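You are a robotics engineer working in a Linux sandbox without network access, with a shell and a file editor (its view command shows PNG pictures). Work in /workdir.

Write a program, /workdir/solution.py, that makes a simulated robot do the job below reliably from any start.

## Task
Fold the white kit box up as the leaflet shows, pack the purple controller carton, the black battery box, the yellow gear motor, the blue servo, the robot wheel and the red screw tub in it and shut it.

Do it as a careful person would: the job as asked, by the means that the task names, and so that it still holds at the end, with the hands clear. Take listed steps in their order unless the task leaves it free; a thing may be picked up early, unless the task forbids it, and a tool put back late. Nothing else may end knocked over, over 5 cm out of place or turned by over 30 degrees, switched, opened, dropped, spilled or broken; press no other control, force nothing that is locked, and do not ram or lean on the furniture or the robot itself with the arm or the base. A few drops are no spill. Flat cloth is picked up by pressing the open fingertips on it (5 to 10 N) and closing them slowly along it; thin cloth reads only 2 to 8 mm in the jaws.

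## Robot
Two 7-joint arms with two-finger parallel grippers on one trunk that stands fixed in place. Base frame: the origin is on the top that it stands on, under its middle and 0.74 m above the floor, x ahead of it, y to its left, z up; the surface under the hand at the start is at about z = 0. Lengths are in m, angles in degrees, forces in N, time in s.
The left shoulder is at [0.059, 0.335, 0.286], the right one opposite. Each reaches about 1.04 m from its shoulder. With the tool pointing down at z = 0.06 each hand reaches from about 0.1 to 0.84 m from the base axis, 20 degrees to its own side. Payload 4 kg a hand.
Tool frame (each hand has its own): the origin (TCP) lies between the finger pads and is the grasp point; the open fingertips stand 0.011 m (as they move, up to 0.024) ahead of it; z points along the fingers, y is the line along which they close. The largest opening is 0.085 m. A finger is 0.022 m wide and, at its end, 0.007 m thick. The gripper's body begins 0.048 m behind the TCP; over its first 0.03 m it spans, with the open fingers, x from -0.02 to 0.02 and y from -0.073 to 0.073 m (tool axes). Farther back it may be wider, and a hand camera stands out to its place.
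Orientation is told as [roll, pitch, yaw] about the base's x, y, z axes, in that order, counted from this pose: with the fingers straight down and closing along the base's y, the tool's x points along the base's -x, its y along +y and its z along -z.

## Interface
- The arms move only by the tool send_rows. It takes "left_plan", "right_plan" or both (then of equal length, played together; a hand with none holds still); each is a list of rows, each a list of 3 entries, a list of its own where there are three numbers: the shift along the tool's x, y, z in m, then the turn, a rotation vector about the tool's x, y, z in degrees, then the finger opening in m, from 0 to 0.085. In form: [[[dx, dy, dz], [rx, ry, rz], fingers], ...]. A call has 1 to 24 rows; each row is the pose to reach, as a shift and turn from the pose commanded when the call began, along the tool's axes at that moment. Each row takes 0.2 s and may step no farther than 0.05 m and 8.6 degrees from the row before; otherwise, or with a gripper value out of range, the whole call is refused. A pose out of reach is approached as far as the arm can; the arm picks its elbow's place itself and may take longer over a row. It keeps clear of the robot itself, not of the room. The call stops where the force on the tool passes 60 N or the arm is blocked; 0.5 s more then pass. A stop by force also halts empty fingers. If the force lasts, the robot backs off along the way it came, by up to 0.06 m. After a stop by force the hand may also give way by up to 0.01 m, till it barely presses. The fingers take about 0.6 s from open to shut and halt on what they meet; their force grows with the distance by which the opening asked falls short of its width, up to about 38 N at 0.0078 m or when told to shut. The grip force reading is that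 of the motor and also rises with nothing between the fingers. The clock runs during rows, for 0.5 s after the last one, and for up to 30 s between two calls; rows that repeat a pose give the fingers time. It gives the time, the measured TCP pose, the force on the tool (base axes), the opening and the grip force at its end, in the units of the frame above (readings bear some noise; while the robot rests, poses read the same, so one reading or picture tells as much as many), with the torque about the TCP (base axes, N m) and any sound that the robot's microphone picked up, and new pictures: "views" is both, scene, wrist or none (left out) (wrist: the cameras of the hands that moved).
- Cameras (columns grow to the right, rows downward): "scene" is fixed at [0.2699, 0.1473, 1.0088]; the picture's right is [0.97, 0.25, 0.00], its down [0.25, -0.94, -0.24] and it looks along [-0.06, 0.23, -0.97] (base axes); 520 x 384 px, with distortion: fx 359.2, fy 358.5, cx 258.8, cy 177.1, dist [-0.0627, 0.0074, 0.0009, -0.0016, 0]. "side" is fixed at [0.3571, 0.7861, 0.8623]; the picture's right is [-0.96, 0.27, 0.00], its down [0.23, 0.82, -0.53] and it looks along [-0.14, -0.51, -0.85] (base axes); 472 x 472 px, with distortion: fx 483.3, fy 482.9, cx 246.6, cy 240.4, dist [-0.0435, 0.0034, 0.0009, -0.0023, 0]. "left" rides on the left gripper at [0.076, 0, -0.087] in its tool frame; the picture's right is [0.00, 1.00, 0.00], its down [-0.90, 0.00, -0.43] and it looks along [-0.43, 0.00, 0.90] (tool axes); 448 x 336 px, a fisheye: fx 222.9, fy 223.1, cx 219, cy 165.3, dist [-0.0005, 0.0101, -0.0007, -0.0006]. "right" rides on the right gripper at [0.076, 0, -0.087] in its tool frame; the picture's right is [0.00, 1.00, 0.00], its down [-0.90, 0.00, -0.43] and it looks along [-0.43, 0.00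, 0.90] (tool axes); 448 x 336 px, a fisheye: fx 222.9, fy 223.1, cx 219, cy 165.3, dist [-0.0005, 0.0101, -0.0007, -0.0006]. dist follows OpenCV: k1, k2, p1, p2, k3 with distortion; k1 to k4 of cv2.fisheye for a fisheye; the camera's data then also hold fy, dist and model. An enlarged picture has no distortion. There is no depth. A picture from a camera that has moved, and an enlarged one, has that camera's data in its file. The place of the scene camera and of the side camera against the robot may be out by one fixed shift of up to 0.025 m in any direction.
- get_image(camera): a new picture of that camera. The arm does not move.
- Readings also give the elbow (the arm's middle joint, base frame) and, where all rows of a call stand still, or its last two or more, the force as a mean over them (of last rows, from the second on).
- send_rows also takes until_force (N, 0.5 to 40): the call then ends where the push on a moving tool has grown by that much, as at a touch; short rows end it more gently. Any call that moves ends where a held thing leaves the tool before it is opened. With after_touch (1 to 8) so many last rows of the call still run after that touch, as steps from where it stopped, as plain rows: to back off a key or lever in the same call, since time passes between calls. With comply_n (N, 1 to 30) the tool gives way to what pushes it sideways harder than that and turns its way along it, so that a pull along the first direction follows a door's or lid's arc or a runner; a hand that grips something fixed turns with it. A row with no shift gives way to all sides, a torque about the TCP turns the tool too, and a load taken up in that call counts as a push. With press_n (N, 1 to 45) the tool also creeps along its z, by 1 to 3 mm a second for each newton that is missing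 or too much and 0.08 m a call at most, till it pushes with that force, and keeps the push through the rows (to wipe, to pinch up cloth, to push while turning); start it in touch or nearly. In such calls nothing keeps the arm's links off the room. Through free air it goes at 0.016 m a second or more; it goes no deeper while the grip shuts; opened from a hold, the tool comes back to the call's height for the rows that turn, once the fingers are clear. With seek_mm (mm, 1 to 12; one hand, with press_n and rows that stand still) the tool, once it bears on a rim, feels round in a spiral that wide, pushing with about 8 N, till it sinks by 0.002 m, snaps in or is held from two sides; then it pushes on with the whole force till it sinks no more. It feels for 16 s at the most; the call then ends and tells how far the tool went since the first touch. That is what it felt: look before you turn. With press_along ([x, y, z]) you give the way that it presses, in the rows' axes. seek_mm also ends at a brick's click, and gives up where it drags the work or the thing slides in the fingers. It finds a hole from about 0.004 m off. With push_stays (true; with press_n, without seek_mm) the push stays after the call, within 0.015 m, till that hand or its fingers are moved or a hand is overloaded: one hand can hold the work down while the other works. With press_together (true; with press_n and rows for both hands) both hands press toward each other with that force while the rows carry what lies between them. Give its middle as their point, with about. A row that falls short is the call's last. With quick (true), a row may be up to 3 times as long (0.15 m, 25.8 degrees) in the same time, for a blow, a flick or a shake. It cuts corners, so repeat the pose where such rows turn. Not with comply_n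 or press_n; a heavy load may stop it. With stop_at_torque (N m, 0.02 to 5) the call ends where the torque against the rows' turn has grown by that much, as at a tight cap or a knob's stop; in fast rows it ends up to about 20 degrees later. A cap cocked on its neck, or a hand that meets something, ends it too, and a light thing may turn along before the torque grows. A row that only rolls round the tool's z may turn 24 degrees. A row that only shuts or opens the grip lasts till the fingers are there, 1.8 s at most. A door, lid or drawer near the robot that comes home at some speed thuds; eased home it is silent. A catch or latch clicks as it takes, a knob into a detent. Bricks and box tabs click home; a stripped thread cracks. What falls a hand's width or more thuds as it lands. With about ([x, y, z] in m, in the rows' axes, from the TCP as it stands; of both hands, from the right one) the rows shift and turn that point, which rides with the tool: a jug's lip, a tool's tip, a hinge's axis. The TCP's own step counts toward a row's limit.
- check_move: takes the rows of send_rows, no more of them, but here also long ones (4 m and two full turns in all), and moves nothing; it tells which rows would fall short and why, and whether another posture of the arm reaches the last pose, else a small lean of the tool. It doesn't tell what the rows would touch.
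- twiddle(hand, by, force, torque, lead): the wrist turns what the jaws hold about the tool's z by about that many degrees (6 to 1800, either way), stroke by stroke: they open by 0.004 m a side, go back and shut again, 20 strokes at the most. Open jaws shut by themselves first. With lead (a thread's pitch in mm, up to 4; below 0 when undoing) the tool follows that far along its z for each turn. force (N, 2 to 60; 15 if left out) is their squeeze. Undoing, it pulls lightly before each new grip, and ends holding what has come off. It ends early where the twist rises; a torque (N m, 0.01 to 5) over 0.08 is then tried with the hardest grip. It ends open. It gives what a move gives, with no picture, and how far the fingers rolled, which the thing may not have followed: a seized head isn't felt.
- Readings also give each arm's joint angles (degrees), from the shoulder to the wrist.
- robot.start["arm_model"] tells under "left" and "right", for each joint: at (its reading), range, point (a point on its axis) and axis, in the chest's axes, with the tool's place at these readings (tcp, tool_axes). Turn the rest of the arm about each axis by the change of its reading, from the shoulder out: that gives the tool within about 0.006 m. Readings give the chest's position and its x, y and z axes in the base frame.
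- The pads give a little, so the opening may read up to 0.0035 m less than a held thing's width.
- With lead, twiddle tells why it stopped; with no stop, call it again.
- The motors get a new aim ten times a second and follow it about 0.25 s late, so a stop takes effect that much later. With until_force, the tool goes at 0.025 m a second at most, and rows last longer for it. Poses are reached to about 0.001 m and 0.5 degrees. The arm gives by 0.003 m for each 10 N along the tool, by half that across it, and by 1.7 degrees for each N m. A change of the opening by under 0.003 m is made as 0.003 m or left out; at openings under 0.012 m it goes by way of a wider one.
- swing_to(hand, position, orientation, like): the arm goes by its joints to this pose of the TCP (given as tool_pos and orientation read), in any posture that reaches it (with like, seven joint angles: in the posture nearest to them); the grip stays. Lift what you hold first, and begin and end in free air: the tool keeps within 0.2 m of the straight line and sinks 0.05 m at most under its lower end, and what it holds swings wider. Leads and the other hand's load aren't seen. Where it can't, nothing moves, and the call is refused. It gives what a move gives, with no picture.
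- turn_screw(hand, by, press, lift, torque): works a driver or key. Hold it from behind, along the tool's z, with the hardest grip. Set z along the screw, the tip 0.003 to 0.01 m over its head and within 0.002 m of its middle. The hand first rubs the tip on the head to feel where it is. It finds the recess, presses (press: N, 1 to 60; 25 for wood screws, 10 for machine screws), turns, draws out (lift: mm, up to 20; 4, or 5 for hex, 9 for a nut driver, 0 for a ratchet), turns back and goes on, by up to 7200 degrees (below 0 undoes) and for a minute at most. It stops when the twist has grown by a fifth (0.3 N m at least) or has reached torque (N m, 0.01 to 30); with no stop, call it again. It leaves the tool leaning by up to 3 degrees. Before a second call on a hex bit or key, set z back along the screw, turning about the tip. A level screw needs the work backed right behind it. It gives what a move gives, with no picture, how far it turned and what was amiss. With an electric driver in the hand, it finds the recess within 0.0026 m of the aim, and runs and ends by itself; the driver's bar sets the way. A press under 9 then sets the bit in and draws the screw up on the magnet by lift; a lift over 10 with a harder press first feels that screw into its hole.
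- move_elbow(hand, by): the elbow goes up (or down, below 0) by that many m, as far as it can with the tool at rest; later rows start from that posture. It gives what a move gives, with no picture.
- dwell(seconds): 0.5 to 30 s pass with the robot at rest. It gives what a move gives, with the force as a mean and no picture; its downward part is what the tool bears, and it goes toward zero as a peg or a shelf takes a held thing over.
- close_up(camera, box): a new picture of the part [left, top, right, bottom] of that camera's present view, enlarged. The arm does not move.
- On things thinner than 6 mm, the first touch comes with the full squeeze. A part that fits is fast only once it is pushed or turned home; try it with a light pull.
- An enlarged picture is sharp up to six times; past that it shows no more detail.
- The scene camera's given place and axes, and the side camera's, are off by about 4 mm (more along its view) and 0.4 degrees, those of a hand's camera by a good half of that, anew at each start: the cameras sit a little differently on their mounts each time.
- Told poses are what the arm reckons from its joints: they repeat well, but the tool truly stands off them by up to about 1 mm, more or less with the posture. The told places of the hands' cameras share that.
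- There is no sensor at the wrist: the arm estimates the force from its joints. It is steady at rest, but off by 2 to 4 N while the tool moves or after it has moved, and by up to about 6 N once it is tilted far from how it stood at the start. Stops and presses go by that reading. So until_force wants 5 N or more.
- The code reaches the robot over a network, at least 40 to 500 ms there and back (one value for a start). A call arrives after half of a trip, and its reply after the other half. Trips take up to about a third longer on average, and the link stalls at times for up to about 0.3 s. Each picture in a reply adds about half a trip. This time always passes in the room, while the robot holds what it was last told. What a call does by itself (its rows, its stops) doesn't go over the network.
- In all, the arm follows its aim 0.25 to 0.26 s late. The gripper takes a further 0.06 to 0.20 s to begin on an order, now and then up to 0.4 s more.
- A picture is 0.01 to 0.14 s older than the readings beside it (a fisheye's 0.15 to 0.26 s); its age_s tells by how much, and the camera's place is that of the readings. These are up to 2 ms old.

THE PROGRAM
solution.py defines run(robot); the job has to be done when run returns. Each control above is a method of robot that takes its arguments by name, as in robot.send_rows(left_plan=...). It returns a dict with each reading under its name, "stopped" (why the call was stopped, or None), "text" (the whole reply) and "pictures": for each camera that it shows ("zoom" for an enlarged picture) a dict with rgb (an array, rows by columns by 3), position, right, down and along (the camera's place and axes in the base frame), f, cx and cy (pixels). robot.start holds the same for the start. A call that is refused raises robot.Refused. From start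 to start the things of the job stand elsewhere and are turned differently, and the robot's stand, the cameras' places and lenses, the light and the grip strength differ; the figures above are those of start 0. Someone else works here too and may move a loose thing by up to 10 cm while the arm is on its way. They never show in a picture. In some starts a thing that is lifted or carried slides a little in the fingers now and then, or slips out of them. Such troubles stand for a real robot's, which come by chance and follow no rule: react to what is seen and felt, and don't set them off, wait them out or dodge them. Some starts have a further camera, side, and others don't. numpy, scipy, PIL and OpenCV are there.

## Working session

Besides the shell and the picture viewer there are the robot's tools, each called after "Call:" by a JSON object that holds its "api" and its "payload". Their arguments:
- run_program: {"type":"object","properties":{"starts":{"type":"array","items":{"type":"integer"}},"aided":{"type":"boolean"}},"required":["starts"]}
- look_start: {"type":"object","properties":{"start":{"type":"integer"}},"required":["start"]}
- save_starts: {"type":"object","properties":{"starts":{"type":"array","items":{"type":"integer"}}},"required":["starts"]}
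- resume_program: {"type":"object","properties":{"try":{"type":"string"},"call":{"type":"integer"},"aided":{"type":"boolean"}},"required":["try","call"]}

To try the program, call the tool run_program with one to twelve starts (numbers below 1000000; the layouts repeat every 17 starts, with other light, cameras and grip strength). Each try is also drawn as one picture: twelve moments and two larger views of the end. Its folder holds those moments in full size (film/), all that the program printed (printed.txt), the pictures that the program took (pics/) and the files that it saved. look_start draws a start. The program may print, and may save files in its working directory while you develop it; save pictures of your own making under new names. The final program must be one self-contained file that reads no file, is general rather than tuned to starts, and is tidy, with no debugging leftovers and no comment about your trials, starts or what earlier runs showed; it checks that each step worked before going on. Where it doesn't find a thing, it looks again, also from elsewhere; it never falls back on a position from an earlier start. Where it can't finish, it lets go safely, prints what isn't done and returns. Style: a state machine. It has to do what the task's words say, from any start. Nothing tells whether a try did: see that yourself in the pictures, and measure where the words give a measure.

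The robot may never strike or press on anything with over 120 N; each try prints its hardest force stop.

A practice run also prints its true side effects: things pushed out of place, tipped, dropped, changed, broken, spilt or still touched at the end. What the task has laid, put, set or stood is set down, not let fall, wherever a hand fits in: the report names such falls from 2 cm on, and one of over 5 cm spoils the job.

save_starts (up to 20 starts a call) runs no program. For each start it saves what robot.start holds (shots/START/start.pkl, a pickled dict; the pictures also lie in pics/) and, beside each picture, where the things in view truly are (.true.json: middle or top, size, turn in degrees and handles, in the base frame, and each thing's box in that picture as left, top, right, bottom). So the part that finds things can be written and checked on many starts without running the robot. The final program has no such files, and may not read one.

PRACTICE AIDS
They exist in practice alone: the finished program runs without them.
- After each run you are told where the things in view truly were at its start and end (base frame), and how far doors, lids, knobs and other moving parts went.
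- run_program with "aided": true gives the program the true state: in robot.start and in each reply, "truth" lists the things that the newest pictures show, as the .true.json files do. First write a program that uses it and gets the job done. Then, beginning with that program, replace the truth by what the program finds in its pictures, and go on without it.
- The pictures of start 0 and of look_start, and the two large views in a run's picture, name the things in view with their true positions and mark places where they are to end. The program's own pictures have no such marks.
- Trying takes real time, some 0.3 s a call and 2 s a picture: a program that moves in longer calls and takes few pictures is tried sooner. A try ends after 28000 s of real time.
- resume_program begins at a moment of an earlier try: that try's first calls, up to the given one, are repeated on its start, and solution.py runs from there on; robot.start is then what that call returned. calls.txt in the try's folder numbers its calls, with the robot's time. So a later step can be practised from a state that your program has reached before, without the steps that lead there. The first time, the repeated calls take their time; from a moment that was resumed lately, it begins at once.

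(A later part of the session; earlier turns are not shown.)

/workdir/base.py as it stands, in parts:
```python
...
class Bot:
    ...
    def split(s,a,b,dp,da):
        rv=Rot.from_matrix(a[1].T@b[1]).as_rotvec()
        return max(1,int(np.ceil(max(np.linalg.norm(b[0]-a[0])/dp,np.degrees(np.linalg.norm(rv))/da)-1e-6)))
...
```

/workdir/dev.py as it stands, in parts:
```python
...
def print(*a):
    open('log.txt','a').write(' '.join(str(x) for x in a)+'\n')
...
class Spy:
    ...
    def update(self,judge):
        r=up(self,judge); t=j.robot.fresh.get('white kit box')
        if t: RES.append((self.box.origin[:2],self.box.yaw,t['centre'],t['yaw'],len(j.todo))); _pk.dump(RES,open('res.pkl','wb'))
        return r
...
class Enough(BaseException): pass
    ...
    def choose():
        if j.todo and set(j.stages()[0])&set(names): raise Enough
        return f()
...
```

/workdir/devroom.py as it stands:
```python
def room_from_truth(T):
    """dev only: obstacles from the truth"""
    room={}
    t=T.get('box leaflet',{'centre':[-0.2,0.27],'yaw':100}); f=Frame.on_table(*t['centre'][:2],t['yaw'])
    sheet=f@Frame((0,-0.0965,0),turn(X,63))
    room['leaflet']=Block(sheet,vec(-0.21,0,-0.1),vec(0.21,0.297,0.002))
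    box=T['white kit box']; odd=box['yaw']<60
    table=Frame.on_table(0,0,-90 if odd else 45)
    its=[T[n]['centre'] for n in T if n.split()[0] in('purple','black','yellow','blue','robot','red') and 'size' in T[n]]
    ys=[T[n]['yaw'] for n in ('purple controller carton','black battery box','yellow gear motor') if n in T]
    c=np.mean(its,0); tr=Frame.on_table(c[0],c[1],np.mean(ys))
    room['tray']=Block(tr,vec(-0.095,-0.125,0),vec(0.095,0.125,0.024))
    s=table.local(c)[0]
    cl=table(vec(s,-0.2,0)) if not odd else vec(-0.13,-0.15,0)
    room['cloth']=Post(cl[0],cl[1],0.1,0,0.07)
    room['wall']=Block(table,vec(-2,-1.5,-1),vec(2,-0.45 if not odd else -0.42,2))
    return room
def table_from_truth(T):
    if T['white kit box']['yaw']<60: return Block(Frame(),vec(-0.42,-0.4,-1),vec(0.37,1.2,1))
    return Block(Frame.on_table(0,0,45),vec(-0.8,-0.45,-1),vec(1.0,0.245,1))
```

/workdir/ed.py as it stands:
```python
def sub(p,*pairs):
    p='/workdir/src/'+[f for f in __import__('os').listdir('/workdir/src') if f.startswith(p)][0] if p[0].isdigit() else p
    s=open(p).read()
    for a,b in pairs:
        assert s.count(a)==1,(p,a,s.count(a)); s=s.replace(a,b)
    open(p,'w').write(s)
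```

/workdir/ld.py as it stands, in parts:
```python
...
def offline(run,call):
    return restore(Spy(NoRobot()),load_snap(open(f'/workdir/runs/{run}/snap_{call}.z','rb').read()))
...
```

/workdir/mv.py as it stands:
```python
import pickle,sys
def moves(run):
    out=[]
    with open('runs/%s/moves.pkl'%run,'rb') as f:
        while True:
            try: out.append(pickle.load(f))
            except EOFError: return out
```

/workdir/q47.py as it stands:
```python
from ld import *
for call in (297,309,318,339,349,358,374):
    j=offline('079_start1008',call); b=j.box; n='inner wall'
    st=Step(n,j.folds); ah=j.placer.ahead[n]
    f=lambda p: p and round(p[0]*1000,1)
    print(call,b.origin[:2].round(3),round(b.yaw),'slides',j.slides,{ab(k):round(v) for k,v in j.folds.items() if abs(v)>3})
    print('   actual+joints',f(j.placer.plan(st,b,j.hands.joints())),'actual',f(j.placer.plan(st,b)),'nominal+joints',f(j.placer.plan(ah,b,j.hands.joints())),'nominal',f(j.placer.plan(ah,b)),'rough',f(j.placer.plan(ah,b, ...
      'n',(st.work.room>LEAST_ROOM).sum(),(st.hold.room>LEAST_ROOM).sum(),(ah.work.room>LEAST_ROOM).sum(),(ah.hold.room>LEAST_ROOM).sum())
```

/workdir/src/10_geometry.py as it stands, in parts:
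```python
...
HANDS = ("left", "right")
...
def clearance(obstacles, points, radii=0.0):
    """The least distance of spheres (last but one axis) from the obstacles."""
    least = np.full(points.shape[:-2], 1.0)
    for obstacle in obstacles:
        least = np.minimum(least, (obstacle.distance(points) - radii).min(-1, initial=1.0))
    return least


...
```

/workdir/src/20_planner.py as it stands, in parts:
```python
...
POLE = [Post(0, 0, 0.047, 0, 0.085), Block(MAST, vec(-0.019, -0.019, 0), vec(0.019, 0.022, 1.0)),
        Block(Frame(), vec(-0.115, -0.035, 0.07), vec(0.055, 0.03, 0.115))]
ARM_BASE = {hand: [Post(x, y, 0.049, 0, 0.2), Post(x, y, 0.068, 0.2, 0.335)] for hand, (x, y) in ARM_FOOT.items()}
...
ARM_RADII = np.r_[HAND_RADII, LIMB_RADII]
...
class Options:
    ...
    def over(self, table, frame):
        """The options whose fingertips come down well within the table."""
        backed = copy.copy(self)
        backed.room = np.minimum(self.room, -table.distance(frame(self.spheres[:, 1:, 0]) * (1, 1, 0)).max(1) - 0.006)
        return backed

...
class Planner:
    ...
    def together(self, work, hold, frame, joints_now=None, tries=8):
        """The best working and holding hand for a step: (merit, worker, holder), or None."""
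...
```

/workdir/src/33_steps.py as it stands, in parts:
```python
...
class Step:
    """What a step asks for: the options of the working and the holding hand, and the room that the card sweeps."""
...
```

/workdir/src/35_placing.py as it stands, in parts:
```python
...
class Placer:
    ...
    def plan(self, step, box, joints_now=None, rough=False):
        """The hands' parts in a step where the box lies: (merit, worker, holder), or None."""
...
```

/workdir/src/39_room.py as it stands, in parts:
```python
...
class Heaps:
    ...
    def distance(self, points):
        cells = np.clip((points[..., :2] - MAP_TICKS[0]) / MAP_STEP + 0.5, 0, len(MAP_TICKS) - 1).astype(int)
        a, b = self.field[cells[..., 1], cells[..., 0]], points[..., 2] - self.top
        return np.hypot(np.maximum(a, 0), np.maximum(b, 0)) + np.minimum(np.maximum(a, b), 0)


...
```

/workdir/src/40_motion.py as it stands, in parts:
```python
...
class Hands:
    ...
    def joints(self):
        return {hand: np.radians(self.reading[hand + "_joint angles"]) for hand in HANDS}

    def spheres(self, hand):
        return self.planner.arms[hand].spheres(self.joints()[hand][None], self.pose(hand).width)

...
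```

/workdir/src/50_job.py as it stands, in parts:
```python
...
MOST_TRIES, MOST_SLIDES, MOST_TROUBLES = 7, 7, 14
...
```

```bash
cd /workdir; cat ld.py m1.py; ls runs/079_start1008 | head -40; python3 q47.py
```

```text
import glob,sys,time
for f in sorted(glob.glob('/workdir/src/[12345]*.py'))+['/workdir/devroom.py']: exec(compile(open(f).read(),f,'exec'))
_print=print; exec(open('/workdir/dev.py').read()); print=log=_print
import lib,pickle
class NoRobot:
    start={}; Refused=KeyError
def offline(run,call):
    return restore(Spy(NoRobot()),load_snap(open(f'/workdir/runs/{run}/snap_{call}.z','rb').read()))
def plot(j,boxes=(),title='',arms=True,things=None,table=None):
    g=MAP_GRID+Z*0.003; im=np.full(g.shape,255,np.uint8); im[(table or j.eyes.table).distance(g)<0]=(170,210,170)
    for n,o in list((things or j.planner.things).items())+[('s',s) for s in STAND]: im[o.distance(g)<0]={'heaps':(0,0,255),'tray':(90,90,90),'s':(0,0,0)}.get(n,(200,150,100))
    px=lambda p:np.int32((np.asarray(p)[...,:2]-MAP_TICKS[0])/MAP_STEP+.5)
    for k,(b,f) in enumerate(boxes or [(j.box,j.folds)]):
        fr=panel_frames(b,f)
        for n,p in PANELS.items(): cv2.polylines(im,[px(fr[n](p.outline))],True,[(120,0,120),(0,120,200),(0,140,0),(200,0,0)][k%4],1)
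    if arms:
        for h in HANDS:
            s=j.hands.spheres(h)[0]; pts=px(np.array([j.planner.arms[h].shoulder,s[len(HAND_RADII)+5],s[16],s[0]])); cv2.polylines(im,[pts],False,(0,0,160),2)
    im=im[::-1][70:430,90:450].copy(); cv2.putText(im,title,(3,14),0,0.5,(0,0,0),1); return im
# m1.py run c0 c1 : tips (box frame) and forces after each move
import sys
from ld import *
from mv import moves
run,c0,c1=sys.argv[1],int(sys.argv[2]),int(sys.argv[3])
snaps=sorted(int(f.split('_')[-1][:-2]) for f in glob.glob(f'runs/{run}/snap_*.z'))
j=offline(run,max(s for s in snaps if s<=c0)); b=j.box
print('box',b.origin,b.yaw,'table dist of corners',j.eyes.table.distance(rim_points(b,j.folds)*(1,1,0)).max())
for n,k,kw,r in moves(run):
    if c0<=n<=c1:
        j.hands.reading.update(r); s=''
        for h in HANDS:
            q=j.hands.pose(h); tip=b.local(q.position+tip_ahead(q.width)*q.axes[:,2])
            s+=' %s%s w%.1f F%s'%(h[0],(tip*1000).round().astype(int),q.width*1000,(j.hands.force(h)@b.axes).round().astype(int))
        gap=gap_between(j.hands.spheres('left'),j.hands.spheres('right'),ARM_RADII)[0]
        room=[round(1000*clearance(j.planner.room,j.hands.spheres(h)[:,len(HAND_RADII):],LIMB_RADII)[0]) for h in HANDS]
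        print(n,k[:4],[x[0] for x in kw if 'plan' in x] or kw['hand'][0],len(kw.get('left_plan',kw.get('right_plan',[]))),s,'gap%d'%(gap*1000),room,(r.get('stopped') or '')[:40],r.get('heard',''))
calls.txt
film
film.png
log.txt
moves.pkl
pics
printed.txt
res.pkl
snap_118.z
snap_128.z
snap_137.z
snap_146.z
snap_163.z
snap_173.z
snap_190.z
snap_199.z
snap_216.z
snap_234.z
snap_245.z
snap_254.z
snap_263.z
snap_280.z
snap_297.z
snap_309.z
snap_318.z
snap_339.z
snap_349.z
snap_358.z
snap_366.z
snap_374.z
snap_38.z
snap_382.z
snap_390.z
snap_399.z
snap_407.z
snap_51.z
snap_60.z
snap_76.z
snap_85.z
snap_94.z
297 [0.155 0.139] 126 slides 0 {'fw': 34, 'wt': 45, 'iw': 5, 'ls': 88, 'lfe': 96, 'lbe': 97, 'rs': 91, 'rfe': 90, 'rbe': 91}
   actual+joints None actual None nominal+joints None nominal None rough None n 68 188 68 204
309 [0.12  0.137] 70 slides 1 {'fw': 36, 'wt': 44, 'iw': 4, 'ls': 89, 'lfe': 96, 'lbe': 97, 'rs': 91, 'rfe': 90, 'rbe': 92}
   actual+joints -0.2 actual 10.9 nominal+joints -0.2 nominal 12.6 rough 12.3 n 68 192 68 204
318 [0.12  0.136] 75 slides 2 {'fw': 36, 'wt': 43, 'iw': 4, 'ls': 87, 'lfe': 96, 'lbe': 99, 'rs': 90, 'rfe': 90, 'rbe': 92}
   actual+joints -2.4 actual 5.6 nominal+joints -2.4 nominal 5.6 rough 12.6 n 68 192 68 204
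339 [0.12  0.133] 75 slides 0 {'fw': 44, 'wt': 32, 'iw': 13, 'ls': 88, 'lfe': 96, 'lbe': 99, 'rs': 91, 'rfe': 97, 'rbe': 91}
   actual+joints 1.6 actual 4.6 nominal+joints 1.6 nominal 4.6 rough 10.1 n 68 192 68 204
349 [0.154 0.133] 95 slides 1 {'fw': 44, 'wt': 32, 'iw': 13, 'ls': 87, 'lfe': 96, 'lbe': 98, 'rs': 90, 'rfe': 97, 'rbe': 91}
   actual+joints None actual 2.0 nominal+joints None nominal 2.0 rough 0.9 n 68 192 68 204
358 [0.172 0.15 ] 90 slides 2 {'fw': 45, 'wt': 30, 'iw': 12, 'ls': 87, 'lfe': 96, 'lbe': 98, 'rs': 90, 'rfe': 97, 'rbe': 91}
   actual+joints None actual 1.2 nominal+joints None nominal 1.2 rough 0.9 n 68 192 68 204
374 [0.164 0.14 ] 90 slides 4 {'fw': 47, 'wt': 28, 'iw': 11, 'ls': 86, 'lfe': 96, 'lbe': 98, 'rs': 90, 'rfe': 97, 'rbe': 91}
   actual+joints -3.1 actual 6.6 nominal+joints -3.1 nominal 8.1 rough 0.9 n 68 192 68 204
```

```bash
cd /workdir; cat > q48.py <<'E'
from ld import *
for call in (339,349,358,366,374,382,390,399):
    j=offline('079_start1008',call); b=j.box; n='inner wall'
    f=lambda p: p and round(p[0]*1000,1)
    st=Step(n,j.folds,j.tries[n])
    print(call,b.origin[:2].round(3),round(b.yaw),'slides',j.slides,'tries',j.tries[n],{h:len(v) for h,v in j.planner.shunned.items()},len(j.placer.failures[n]),j.choose().__name__,
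      [f(j.planner.together(st.work,st.hold.over(j.placer.table,b),b,j.hands.joints(),t)) for t in (8,20,50)],[f(j.planner.together(st.work,st.hold.over(j.placer.table,b),b,None,t)) for t in (8,20,50)],f(j.placer.plan(st,b,j.hands.joints())))
E
python3 q48.py; cat dev.py | head -120
```

```text
339 [0.12  0.133] 75 slides 0 tries 1 {'left': 0, 'right': 0} 1 slide [np.float64(1.6), np.float64(4.4), np.float64(4.4)] [np.float64(4.6), np.float64(6.7), np.float64(6.7)] 1.6
349 [0.154 0.133] 95 slides 1 tries 1 {'left': 0, 'right': 0} 1 slide [None, None, None] [np.float64(2.0), np.float64(2.0), np.float64(2.0)] None
358 [0.172 0.15 ] 90 slides 2 tries 1 {'left': 0, 'right': 0} 1 slide [None, None, None] [np.float64(1.2), np.float64(1.2), np.float64(1.2)] None
366 [0.154 0.132] 95 slides 3 tries 1 {'left': 0, 'right': 0} 1 slide [None, None, None] [np.float64(2.2), np.float64(2.2), np.float64(2.2)] None
374 [0.164 0.14 ] 90 slides 4 tries 1 {'left': 0, 'right': 0} 1 fold [np.float64(-3.1), np.float64(0.3), np.float64(0.3)] [np.float64(6.6), np.float64(6.6), np.float64(6.6)] -3.1
382 [0.173 0.148] 90 slides 5 tries 1 {'left': 0, 'right': 0} 1 slide [None, None, None] [np.float64(1.8), np.float64(1.8), np.float64(1.8)] None
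390 [0.155 0.13 ] 95 slides 6 tries 1 {'left': 0, 'right': 0} 1 slide [None, None, None] [np.float64(1.5), np.float64(1.5), np.float64(1.5)] None
399 [0.172 0.147] 90 slides 7 tries 1 {'left': 0, 'right': 0} 1 slide [None, None, None] [np.float64(3.6), np.float64(3.6), np.float64(3.6)] None


# ======== dev only
import time as _time, traceback as _tb, pickle as _pk, io as _io, zlib as _zl, base64 as _b64
def print(*a):
    open('log.txt','a').write(' '.join(str(x) for x in a)+'\n')
log=print
np.set_printoptions(precision=4,suppress=True,linewidth=200); cv2.setNumThreads(1)
ALIAS={'left lid wing':'left wing','right lid wing':'right wing','lid flap':'tuck flap'}
ab=lambda k:''.join(w[0] for w in k.split())+k[-1]*(k=='lid')
SNAP=None
class _P(_pk.Pickler):
    def persistent_id(s,o): return o.__name__ if isinstance(o,type) and globals().get(o.__name__) is o else None
class _U(_pk.Unpickler):
    def persistent_load(s,n): return globals()[n]
def snap_of(j):
    e=j.eyes; rd={k:v for k,v in j.hands.reading.items() if k not in('pictures','text','truth')}
    d=dict(n=j.robot.n,failures=dict(j.placer.failures),reading=rd,aim=j.hands.aim,things=j.planner.things,T=j.robot.T,
           eyes={k:v for k,v in vars(e).items() if k not in('robot','hands') and not callable(v) or isinstance(v,Frame)},
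           job={k:v for k,v in vars(j).items() if k not in('robot','planner','hands','eyes','placer','plan') and not callable(v)})
    b=_io.BytesIO(); _P(b).dump(d); return _zl.compress(b.getvalue())
def load_snap(raw): return _U(_io.BytesIO(_zl.decompress(raw))).load()
def restore(spy,d):
    spy.start={**d['reading'],**spy.start,'pictures':dict.fromkeys(d['eyes']['fixed'])}; spy.n=d['n']; spy.T={**d['T'],**spy.T}
    j=Job(spy); vars(j.eyes).update(d['eyes']); vars(j).update(d['job']); j.hands.aim=d['aim']; j.planner.things=d['things']
    th=j.planner.things
    for n,top in (('tray',0.024),("leaflet's foot",0.004)):
        if n in th: th[n]=Block(Frame(th[n].frame.origin*(1,1,0),th[n].frame.axes),th[n].half*(-1,-1,0)-Z,th[n].half*(1,1,0)+Z*top)
    j.placer.table,j.placer.tray=j.eyes.table,j.eyes.tray; j.placer.failures.update(d.get('failures',{}))
    if not hasattr(j.eyes.tracker,'fast'):
        j.eyes.tracker.fast=set()
        if 'inner wall' not in j.todo: j.eyes.tracker.fasten(LOCKED)
    return j
class Spy:
    def __init__(s,r): s.r=r; s.start=dict(r.start); s.Refused=r.Refused; s.T={}; s.fresh={}; s.n=0; s.np=0; s.take(r.start)
    def take(s,rep):
        got={ALIAS.get(t['name'].replace('white kit box ',''),t['name'].replace('white kit box ','')):t for t in rep.get('truth') or []}; s.T.update(got); s.fresh.update(got)
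    def __getattr__(s,k):
        f=getattr(s.r,k)
        def g(**kw):
            try: rep=f(**kw)
            except s.Refused as e: log('   refused',k,str(e)[:150],kw if k=='swing_to' else ''); raise
            s.n+=1
            if k in('send_rows','swing_to'):
                with open('moves.pkl','ab') as fh: _pk.dump((s.n,k,kw,{q:v for q,v in rep.items() if q not in('pictures','truth','text')}),fh)
            if k=='get_image': s.np+=1; s.take(rep)
            else: s.fresh={}
            if rep.get('stopped'): log('   stopped',k,rep['stopped'][:200])
            for key in rep:
                if 'sound' in key or 'heard' in key: log('   sound',rep[key])
            return rep
        return g
def box_err(j):
    r=j.robot; t=r.fresh.get('white kit box'); tr=j.eyes.tracker; out='box %d,%d,%d d%.1f'%(*(tr.box.origin[:2]*1000),tr.box.yaw,tr.doubt()*1000)
    if t: out+=' err %.1f,%.1f,%.1f'%(*((tr.box.origin[:2]-t['centre'][:2])@tr.box.axes[:2,:2]*1000),wrap(tr.box.yaw-t['yaw']))+(' TILT %s'%t['tilt'] if t['tilt']>1 else '')
    return out
def fold_err(j,only=None):
    f=j.eyes.tracker.folds; T=j.robot.fresh
    return ' '.join('%s=%d/%s'%(ab(k),round(f[k]),round(T[k]['now']) if k in T else '?') for k in f if (only and k in only) or (k in T and abs(f[k]-T[k]['now'])>6))
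def truth(j,*names,cams=('scene',)):
    for c in cams: j.robot.get_image(camera=c)
    T=j.robot.fresh; t=T.get('white kit box'); b=j.box
    return ' '.join('%s=%s'%(ab(k),round(T[k]['now']) if k in T else '?') for k in names)+(' box %.1f,%.1f,%.1f t%s'%(*(b.local(t['centre'])[:2]*1000),wrap(t['yaw']-b.yaw),t['tilt']) if t else '')
def params(c):
    if not c: return ''
    a=c.stroke.axes[0]; return '%s z%s x%s @%s'%(c.hand[0],a[:,2].round(1)[:2],a[:,0].round(1)[:2],(c.stroke.rows[-1 if c.stroke.rows[-1,5] else 2,:2]*1000).round().astype(int))
def instrument(j):
    last=[-1]; before={}
    def wrap_state(n):
        f=getattr(j,n)
        def g(*a,**k):
            t0=_time.process_time(); step=j.step
            if n=='choose' and last[0]!=j.robot.n: last[0]=j.robot.n; open('snap_%d.z'%j.robot.n,'wb').write(snap_of(j))
            if n not in('choose',): log('%s %s t=%d call=%d'%(n.upper(),j.step,j.hands.reading['time'],j.robot.n),
                'm%d %s | %s'%(j.plan[0]*1000,params(j.plan[1]),params(j.plan[2])) if n=='fold' else '')
            if n=='check': before.clear(); before.update(j.robot.T)
            r=f(*a,**k); dt=_time.process_time()-t0
            if n=='check':
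                T=j.robot.T; own=outcomes(step)[-1]; b,c=before.get('white kit box'),T.get('white kit box')
                side=' '.join('%s:%d>%d'%(ab(k),before[k]['now'],T[k]['now']) for k in PANELS if k in T and k in before and k not in own and abs(T[k]['now']-before[k]['now'])>7)
                log('   ->','OK' if step not in j.todo else 'FAILED',fold_err(j,own),'pinch',j.pinched,'moved %d,%d'%(1000*np.hypot(*np.subtract(c['centre'],b['centre'])[:2]),wrap(c['yaw']-b['yaw'])) if b else '',side,
                    'votes',(j.eyes.votes-j.eyes.votes.max()).round().astype(int))
            if dt>8: log('   cpu',n,round(dt))
            return r
        setattr(j,n,g)
    for n in 'survey choose slide fold lock shut check seek fetch unblock stow put_back count recover give_up'.split(): wrap_state(n)
    fb=j.eyes.follow_box
    def follow_box(views,*a,**k):
        r=fb(views,*a,**k); log('    ',''.join(v.camera[:2] for v in views),r,box_err(j),fold_err(j)); return r
    j.eyes.follow_box=follow_box
    fi=j.eyes.find_item
    def find_item(name,views,*a,**k):
        r=fi(name,views,*a,**k); t=j.robot.fresh.get(name); f=j.eyes.items.get(name)
        if t and 'motor' in name: t={**t,'centre':Frame.on_table(*t['centre'][:2],t['yaw'])(-0.009*X).round(3)}
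        log('     item',name.split()[-1],views[0].camera,r,'err %.1f,%.1f,%d'%(*((f.origin[:2]-t['centre'][:2])*1000),wrap(f.yaw-t['yaw'],180)*(not KINDS[name].round)) if r and t else f.origin[:2] if r else t and t['centre'],'TILT %s'%t['tilt'] if t and t['tilt']>3 else ''); return r
    j.eyes.find_item=find_item
    mv=j.placer.move
    def move(*a):
        r=mv(*a); log('     move',r and (r[1].hand,r[1].stroke.note,len(r[0]),r[0][-1].origin[:2].round(3),round(r[0][-1].yaw))); return r
    j.placer.move=move
    RES=[]; up=j.eyes.tracker.__class__.update
    def update(self,judge):
        r=up(self,judge); t=j.robot.fresh.get('white kit box')
        if t: RES.append((self.box.origin[:2],self.box.yaw,t['centre'],t['yaw'],len(j.todo))); _pk.dump(RES,open('res.pkl','wb'))
        return r
    j.eyes.tracker.__class__.update=update
class Enough(BaseException): pass
def run(robot):
    try:
        snaps=[load_snap(_b64.b64decode(x)) for x in ([SNAP] if isinstance(SNAP,str) else SNAP or [])]
        j=restore(Spy(robot),min(snaps,key=lambda d:np.abs(np.subtract(d['reading']['left_joint angles']+d['reading']['right_joint angles'],robot.start['left_joint angles']+robot.start['right_joint angles'])).sum() if 'left_joint angles' in robot.start else np.abs(np.subtract([d['reading'][h+'_tool_pos'] for h in HANDS],[robot.start['pictures'].get(h,{'position':d['reading'][h+'_tool_pos']})['position'] for h in HANDS])).sum())) if SNAP else Job(Spy(robot))
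        instrument(j)
        if SNAP: j.survey=j.choose
        dev_hook(j); j.run()
        log('END t=%d'%j.hands.reading['time'])
    except Enough: log('ENOUGH')
    except Exception: log(_tb.format_exc())
def stop_before(j,*names):
    f=j.choose
    def choose():
```

```bash
cd /workdir; cat mv.py; cat > q49.py <<'E'
from ld import *
from mv import moves
import glob
for d in sorted(glob.glob('runs/0[67]*')):
    try: ms=list(moves(d[5:]))
    except Exception as e: continue
    for n,k,kw,r in ms:
        ks=[q for q in r if 'out of reach' in q]
        if ks: print(d[5:],n,[x for x in kw if 'plan' in x],[(q,str(r[q])[:230]) for q in ks])
E
python3 q49.py | tail -40
```

```text
import pickle,sys
def moves(run):
    out=[]
    with open('runs/%s/moves.pkl'%run,'rb') as f:
        while True:
            try: out.append(pickle.load(f))
            except EOFError: return out
067_start98 235 ['right_plan'] [('right hand out of reach, approached as far as the arm can', 'row 4 (row 4: the arm would meet the other arm; short by 0.004 m and 0.0 degrees)')]
067_start98 237 ['right_plan'] [('right hand out of reach, approached as far as the arm can', 'row 1 (row 1: the arm would meet the other arm; short by 0.011 m and 0.0 degrees)')]
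067_start98 239 ['right_plan'] [('right hand out of reach, approached as far as the arm can', 'row 1 (row 1: the arm would meet the other arm; short by 0.011 m and 0.0 degrees)')]
067_start98 241 ['right_plan'] [('right hand out of reach, approached as far as the arm can', 'row 1 (row 1: the arm would meet the other arm; short by 0.011 m and 0.0 degrees)')]
067_start98 243 ['right_plan'] [('right hand out of reach, approached as far as the arm can', 'row 1 (row 1: the arm would meet the other arm; short by 0.011 m and 0.0 degrees)')]
067_start98 245 ['right_plan'] [('right hand out of reach, approached as far as the arm can', 'row 1 (row 1: the arm would meet the other arm; short by 0.011 m and 0.0 degrees)')]
067_start98 246 ['right_plan'] [('right hand out of reach, approached as far as the arm can', 'row 1 (row 1: the arm would meet the other arm; short by 0.011 m and 0.0 degrees)')]
067_start98 247 ['right_plan'] [('right hand out of reach, approached as far as the arm can', 'row 1 (row 1: the arm would meet the other arm; short by 0.011 m and 0.0 degrees)')]
067_start98 248 ['right_plan'] [('right hand out of reach, approached as far as the arm can', 'row 1 (row 1: the arm would meet the other arm; short by 0.011 m and 0.0 degrees)')]
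067_start98 249 ['right_plan'] [('right hand out of reach, approached as far as the arm can', 'row 1 (row 1: the arm would meet the other arm; short by 0.011 m and 0.0 degrees)')]
067_start98 250 ['right_plan'] [('right hand out of reach, approached as far as the arm can', 'row 1 (row 1: the arm would meet the other arm; short by 0.011 m and 0.0 degrees)')]
067_start98 251 ['right_plan'] [('right hand out of reach, approached as far as the arm can', 'row 1 (row 1: the arm would meet the other arm; short by 0.011 m and 0.0 degrees)')]
067_start98 252 ['right_plan'] [('right hand out of reach, approached as far as the arm can', 'row 1 (row 1: the arm would meet the other arm; short by 0.011 m and 0.0 degrees)')]
068_start102 239 ['right_plan'] [('right hand out of reach, approached as far as the arm can', "row 6 (row 6: the arm would meet the robot's body; short by 0.012 m and 4.0 degrees)")]
079_start1008 330 ['right_plan'] [('right hand out of reach, approached as far as the arm can', 'row 4 (row 4: the arm would meet the other arm; short by 0.005 m and 0.0 degrees)')]
079_start1012 289 ['right_plan'] [('right hand out of reach, approached as far as the arm can', "row 1 (row 1: the arm would meet the robot's body; short by 0.007 m and 1.0 degrees)")]
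```

```bash
cd /workdir; cat > q50.py <<'E'
from ld import *
from mv import moves
import glob
np.set_printoptions(precision=3,suppress=True)
def pairs(j):
    a,b=j.hands.spheres('left')[0],j.hands.spheres('right')[0]
    d=np.linalg.norm(a[:,None]-b,axis=-1)-ARM_RADII[:,None]-ARM_RADII
    return [(int(i),int(k),round(d[i,k]*1000)) for i,k in zip(*np.unravel_index(np.argsort(d,axis=None)[:3],d.shape))]
for run,call in (('067_start98',235),('067_start98',237),('079_start1008',330),('068_start102',239),('079_start1012',289)):
    snaps=sorted(int(f.split('_')[-1][:-2]) for f in glob.glob(f'runs/{run}/snap_*.z'))
    j=offline(run,max(s for s in snaps if s<=call))
    for n,k,kw,r in moves(run):
        if n<=call: j.hands.reading.update(r)
    s=j.hands.spheres('right')[0]
    g=[clearance([o],s[:,None],None) if 0 else o.distance(s)-ARM_RADII for o in POLE+ARM_BASE['left']]
    print(run,call,pairs(j),[(int(x.argmin()),round(x.min()*1000)) for x in g], j.hands.reading['right_joint angles'])
# smallest arm gaps that the robot has accepted
best=[]
for d in sorted(glob.glob('runs/07[039]*')):
    run=d[5:]
    snaps=sorted(int(f.split('_')[-1][:-2]) for f in glob.glob(f'runs/{run}/snap_*.z'))
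    if not snaps: continue
    j=offline(run,snaps[0]); m=[]; p=[]
    for n,k,kw,r in moves(run):
        j.hands.reading.update(r)
        if k=='send_rows' and not any('out of' in q for q in r):
            m.append((pairs(j)[0][::-1],n))
            for h in HANDS:
                s=j.hands.spheres(h)[0]; g=np.min([o.distance(s)-ARM_RADII for o in POLE],0); p.append((round(g.min()*1000),int(g.argmin()),n))
    print(run,sorted(m)[:2],sorted(p)[:1])
E
python3 q50.py
```

```text
067_start98 235 [(22, 16, 17), (21, 16, 22), (21, 15, 31)] [(6, 172), (20, 179), (6, 156), (18, 69), (18, 46)] [45.9, 84.0, -98.8, 75.9, 76.6, 107.3, -52.9]
067_start98 237 [(22, 16, 17), (21, 16, 21), (21, 15, 31)] [(6, 170), (20, 179), (6, 155), (18, 69), (18, 46)] [45.9, 84.0, -98.7, 75.9, 76.7, 107.3, -52.9]
079_start1008 330 [(21, 16, 21), (22, 16, 22), (21, 15, 29)] [(6, 198), (22, 198), (20, 183), (18, 63), (18, 39)] [57.2, 57.5, -42.3, 68.6, 32.9, 78.3, -23.0]
068_start102 239 [(30, 0, 118), (23, 1, 120), (29, 1, 125)] [(21, 343), (16, 44), (21, 325), (0, 353), (0, 223)] [80.5, 7.3, -36.1, 70.2, 44.9, 83.5, 47.6]
079_start1012 289 [(28, 17, 85), (27, 17, 88), (25, 17, 89)] [(21, 341), (16, 47), (21, 323), (0, 331), (0, 212)] [89.4, 8.1, -24.5, 68.8, 30.2, 94.1, -36.9]
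070_start119 [((23, 4, 6), 126), ((37, 18, 20), 194)] [(20, 18, 504)]
070_start124 [((25, 16, 22), 334), ((26, 20, 9), 245)] [(2, 26, 596)]
070_start127 [((34, 20, 8), 297), ((35, 17, 8), 67)] [(16, 1, 547)]
070_start128 [((24, 16, 22), 352), ((26, 9, 9), 72)] [(15, 16, 320)]
070_start129 [((30, 17, 17), 218), ((33, 17, 20), 242)] [(30, 8, 315)]
070_start130 [((30, 18, 20), 115), ((34, 16, 21), 243)] [(24, 8, 209)]
070_start131 [((28, 20, 9), 300), ((28, 20, 9), 301)] [(13, 9, 606)]
070_start132 [((14, 19, 22), 532), ((23, 20, 9), 199)] [(14, 26, 285)]
070_start135 [((26, 17, 20), 370), ((37, 8, 8), 312)] [(14, 27, 388)]
070_start141 [((24, 20, 9), 235), ((27, 20, 20), 263)] [(16, 9, 260)]
070_start148 [((22, 20, 9), 213), ((29, 16, 21), 473)] [(2, 26, 707)]
070_start149 [((28, 8, 8), 346), ((31, 20, 8), 256)] [(20, 18, 422)]
073_start151 [((40, 16, 22), 133), ((43, 8, 17), 44)] [(47, 1, 28)]
073_start152 [((25, 20, 9), 216), ((26, 20, 9), 215)] [(30, 18, 177)]
073_start153 [((22, 4, 6), 155), ((29, 16, 21), 565)] [(17, 18, 153)]
073_start158 [((23, 17, 9), 203), ((31, 16, 21), 483)] [(4, 27, 386)]
073_start161 [((35, 9, 0), 137), ((35, 11, 20), 138)] [(18, 9, 251)]
073_start162 [((23, 20, 8), 240), ((33, 20, 18), 239)] [(18, 9, 298)]
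073_start164 [((30, 17, 19), 331), ((30, 18, 16), 329)] [(17, 17, 377)]
073_start165 [((24, 20, 8), 202), ((26, 16, 21), 98)] [(12, 16, 416)]
073_start166 [((26, 20, 8), 263), ((27, 20, 8), 262)] [(23, 17, 595)]
073_start175 [((35, 8, 8), 332), ((35, 17, 9), 199)] [(19, 9, 300)]
073_start182 [((23, 20, 9), 197), ((31, 16, 21), 99)] [(4, 26, 666)]
073_start183 [((34, 17, 8), 544), ((37, 9, 8), 113)] [(22, 16, 192)]
079_start1003 [((21, 4, 6), 130), ((33, 17, 9), 538)] [(20, 18, 128)]
079_start1006 [((26, 9, 20), 206), ((26, 9, 20), 207)] [(29, 18, 249)]
079_start1008 [((21, 16, 21), 331), ((21, 16, 22), 334)] [(16, 9, 333)]
079_start1010 [((43, 8, 9), 138), ((44, 16, 22), 262)] [(36, 18, 240)]
079_start1011 [((28, 16, 21), 265), ((33, 9, 20), 407)] [(20, 0, 573)]
079_start1012 [((37, 8, 9), 265), ((38, 16, 22), 382)] [(18, 16, 512)]
079_start1013 [((34, 9, 20), 43), ((34, 14, 21), 186)] [(22, 16, 12)]
079_start1014 [((32, 16, 21), 152), ((38, 8, 8), 97)] [(17, 8, 212)]
079_start1015 [((29, 20, 9), 316), ((29, 26, 29), 118)] [(1, 26, 640)]
079_start1016 [((33, 16, 21), 226), ((34, 9, 9), 307)] [(-1, 27, 366)]
079_start1019 [((27, 19, 12), 326), ((30, 16, 21), 198)] [(15, 16, 649)]
079_start194 [((27, 8, 20), 242), ((28, 8, 20), 241)] [(36, 9, 262)]
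```

```bash
cd /workdir; PYTHONPATH=. python3 - <<'E'
from ed import sub
sub('50',("""        steps = [Step(name, self.folds, self.tries[name]) for name in due]
        plans = {step.name: self.placer.plan(step, self.box, self.hands.joints()) for step in steps}
""","""        steps, plan_for = [Step(name, self.folds, self.tries[name]) for name in due], self.placer.plan
        plans = {step.name: plan_for(step, self.box, self.hands.joints()) or plan_for(step, self.box) for step in steps}
"""),("MOST_TRIES, MOST_SLIDES, MOST_TROUBLES = 7, 7, 14","MOST_TRIES, MOST_SLIDES, MOST_TROUBLES = 7, 9, 14"))
E
grep -n "front wall" -A6 runs/079_start1019/log.txt | cut -c1-230 | head -90
```

```text
63:SLIDE front wall t=388 call=206 
64-     move ('right', {'wall': 'right side'}, 3, array([0.167, 0.169]), 2)
65-     risc seen box 167,168,-3 d0.6 err 1.1,0.0,-0.4 
66-     risc seen box 168,169,1 d1.0 err 1.8,-0.6,0.1 
67-   cpu slide 10
68:FOLD front wall t=411 call=215 m5 r z[0. 0.] x[0. 1.] @[   0 -207] | l z[-0.5  0. ] x[-0. -1.] @[30 50]
69-     rilesc seen box 168,169,1 d0.6 err 1.4,-0.5,0.0 
70-   stopped send_rows stopped in row 6 (left hand): the force on the tool passed its limit at 64 N (the readings are from after the stop); the commanded pose is now the measured one
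71:front wall: stopped in row 6 (left hand): the force on the tool passed its limit at 64 N (the readings are from after the stop); the commanded pose is now the measured one
72:RECOVER front wall t=435 call=229 
73-     lerisc seen box 168,169,1 d0.7 err 1.4,-0.5,0.0 
74:FOLD front wall t=441 call=236 m4 r z[0. 0.] x[0. 1.] @[   0 -207] | l z[-0.7  0. ] x[-0. -1.] @[30 50]
75-     rilesc seen box 168,169,1 d0.6 err 1.2,-0.5,0.1 
76-   stopped send_rows stopped in row 5 (left hand): the force on the tool passed its limit at 74 N (the readings are from after the stop); the commanded pose is now the measured one
77:front wall: stopped in row 5 (left hand): the force on the tool passed its limit at 74 N (the readings are from after the stop); the commanded pose is now the measured one
78:RECOVER front wall t=449 call=243 
79-     lerisc seen box 168,169,1 d0.7 err 1.1,-0.7,0.1 
80:FOLD front wall t=456 call=250 m5 r z[0. 0.] x[0. 1.] @[   0 -207] | l z[-0.7  0. ] x[-0. -1.] @[30 50]
81-     rilesc seen box 167,169,1 d0.6 err 0.6,-0.6,0.2 
82-   stopped send_rows stopped in row 5 (left hand): the force on the tool passed its limit at 73 N (the readings are from after the stop); the commanded pose is now the measured one
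83:front wall: stopped in row 5 (left hand): the force on the tool passed its limit at 73 N (the readings are from after the stop); the commanded pose is now the measured one
84:RECOVER front wall t=463 call=257 
85-     lerisc seen box 167,169,1 d0.7 err 0.9,-0.5,0.1 
86:FOLD front wall t=469 call=264 m6 r z[0. 0.] x[0. 1.] @[   0 -207] | l z[-0.7  0. ] x[-0. -1.] @[30 50]
87-     rilesc seen box 167,169,1 d0.6 err 0.8,-0.4,0.1 
88-   stopped send_rows stopped in row 5 (left hand): the force on the tool passed its limit at 67 N (the readings are from after the stop); the commanded pose is now the measured one
89:front wall: stopped in row 5 (left hand): the force on the tool passed its limit at 67 N (the readings are from after the stop); the commanded pose is now the measured one
90:RECOVER front wall t=476 call=271 
91-     lerisc seen box 167,169,1 d0.7 err 0.7,-1.0,0.3 
92:FOLD front wall t=482 call=278 m6 r z[0. 0.] x[0. 1.] @[   0 -207] | l z[-0.7  0. ] x[-0. -1.] @[30 50]
93-     rilesc seen box 167,169,1 d0.6 err 0.7,-0.8,0.3 
94-   stopped send_rows stopped in row 5 (left hand): the force on the tool passed its limit at 64 N (the readings are from after the stop); the commanded pose is now the measured one
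95:front wall: stopped in row 5 (left hand): the force on the tool passed its limit at 64 N (the readings are from after the stop); the commanded pose is now the measured one
96:RECOVER front wall t=489 call=285 
97-     lerisc seen box 141,170,0 d0.8 err 0.8,-1.0,-0.3 
98:SLIDE front wall t=496 call=292 
99-     move ('right', {'wall': 'right side'}, 3, array([0.168, 0.18 ]), 6)
100-     risc seen box 141,171,0 d0.7 err 0.7,-0.7,-0.3 
101-     risc seen box 167,180,5 d0.8 err 1.5,-0.1,-0.0 rs=62/81
102-   cpu slide 12
103:FOLD front wall t=528 call=302 m5 r z[0. 0.] x[0. 1.] @[   0 -207] | l z[-0.3  0. ] x[-0. -1.] @[75 50]
104-     rilesc seen box 167,179,6 d0.7 err 1.0,-0.3,0.1 rs=63/81
105-     ri seen box 151,177,6 d1.2 err 1.2,-1.2,0.1 rs=61/49
106-     lerisc seen box 150,178,6 d0.7 err 0.7,-0.9,0.3 
107:FOLD front wall t=543 call=314 m5 r z[0. 0.] x[0. 1.] @[   0 -207] | l z[-0.2  0.2] x[ 0.7 -0.7] @[75 50]
108-     rilesc seen box 151,178,6 d0.6 err 1.0,-1.0,0.3 
109-     ri seen box 150,178,6 d0.9 err 0.9,-0.9,0.3 
110:CHECK front wall t=571 call=326 
111-     leriscsi seen box 149,179,5 d0.8 err 0.8,-0.7,-0.3 wt=29/8 iw=12/34
112-   -> OK fw=39/40 wt=29/8 iw=12/34 pinch None moved 1,0  votes [-4610 -2958 -2588 -8643     0]
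113-SLIDE inner wall t=571 call=330 
114-     move ('right', {'wall': 'right side'}, 4, array([0.159, 0.153]), -4)
115-     risc seen box 149,179,5 d0.7 err 0.8,-0.6,-0.3 wt=29/8 iw=12/34
116-     risc seen box 159,156,-3 d1.0 err 0.5,-1.4,0.0 wt=29/8 iw=11/34 rs=68/80
```

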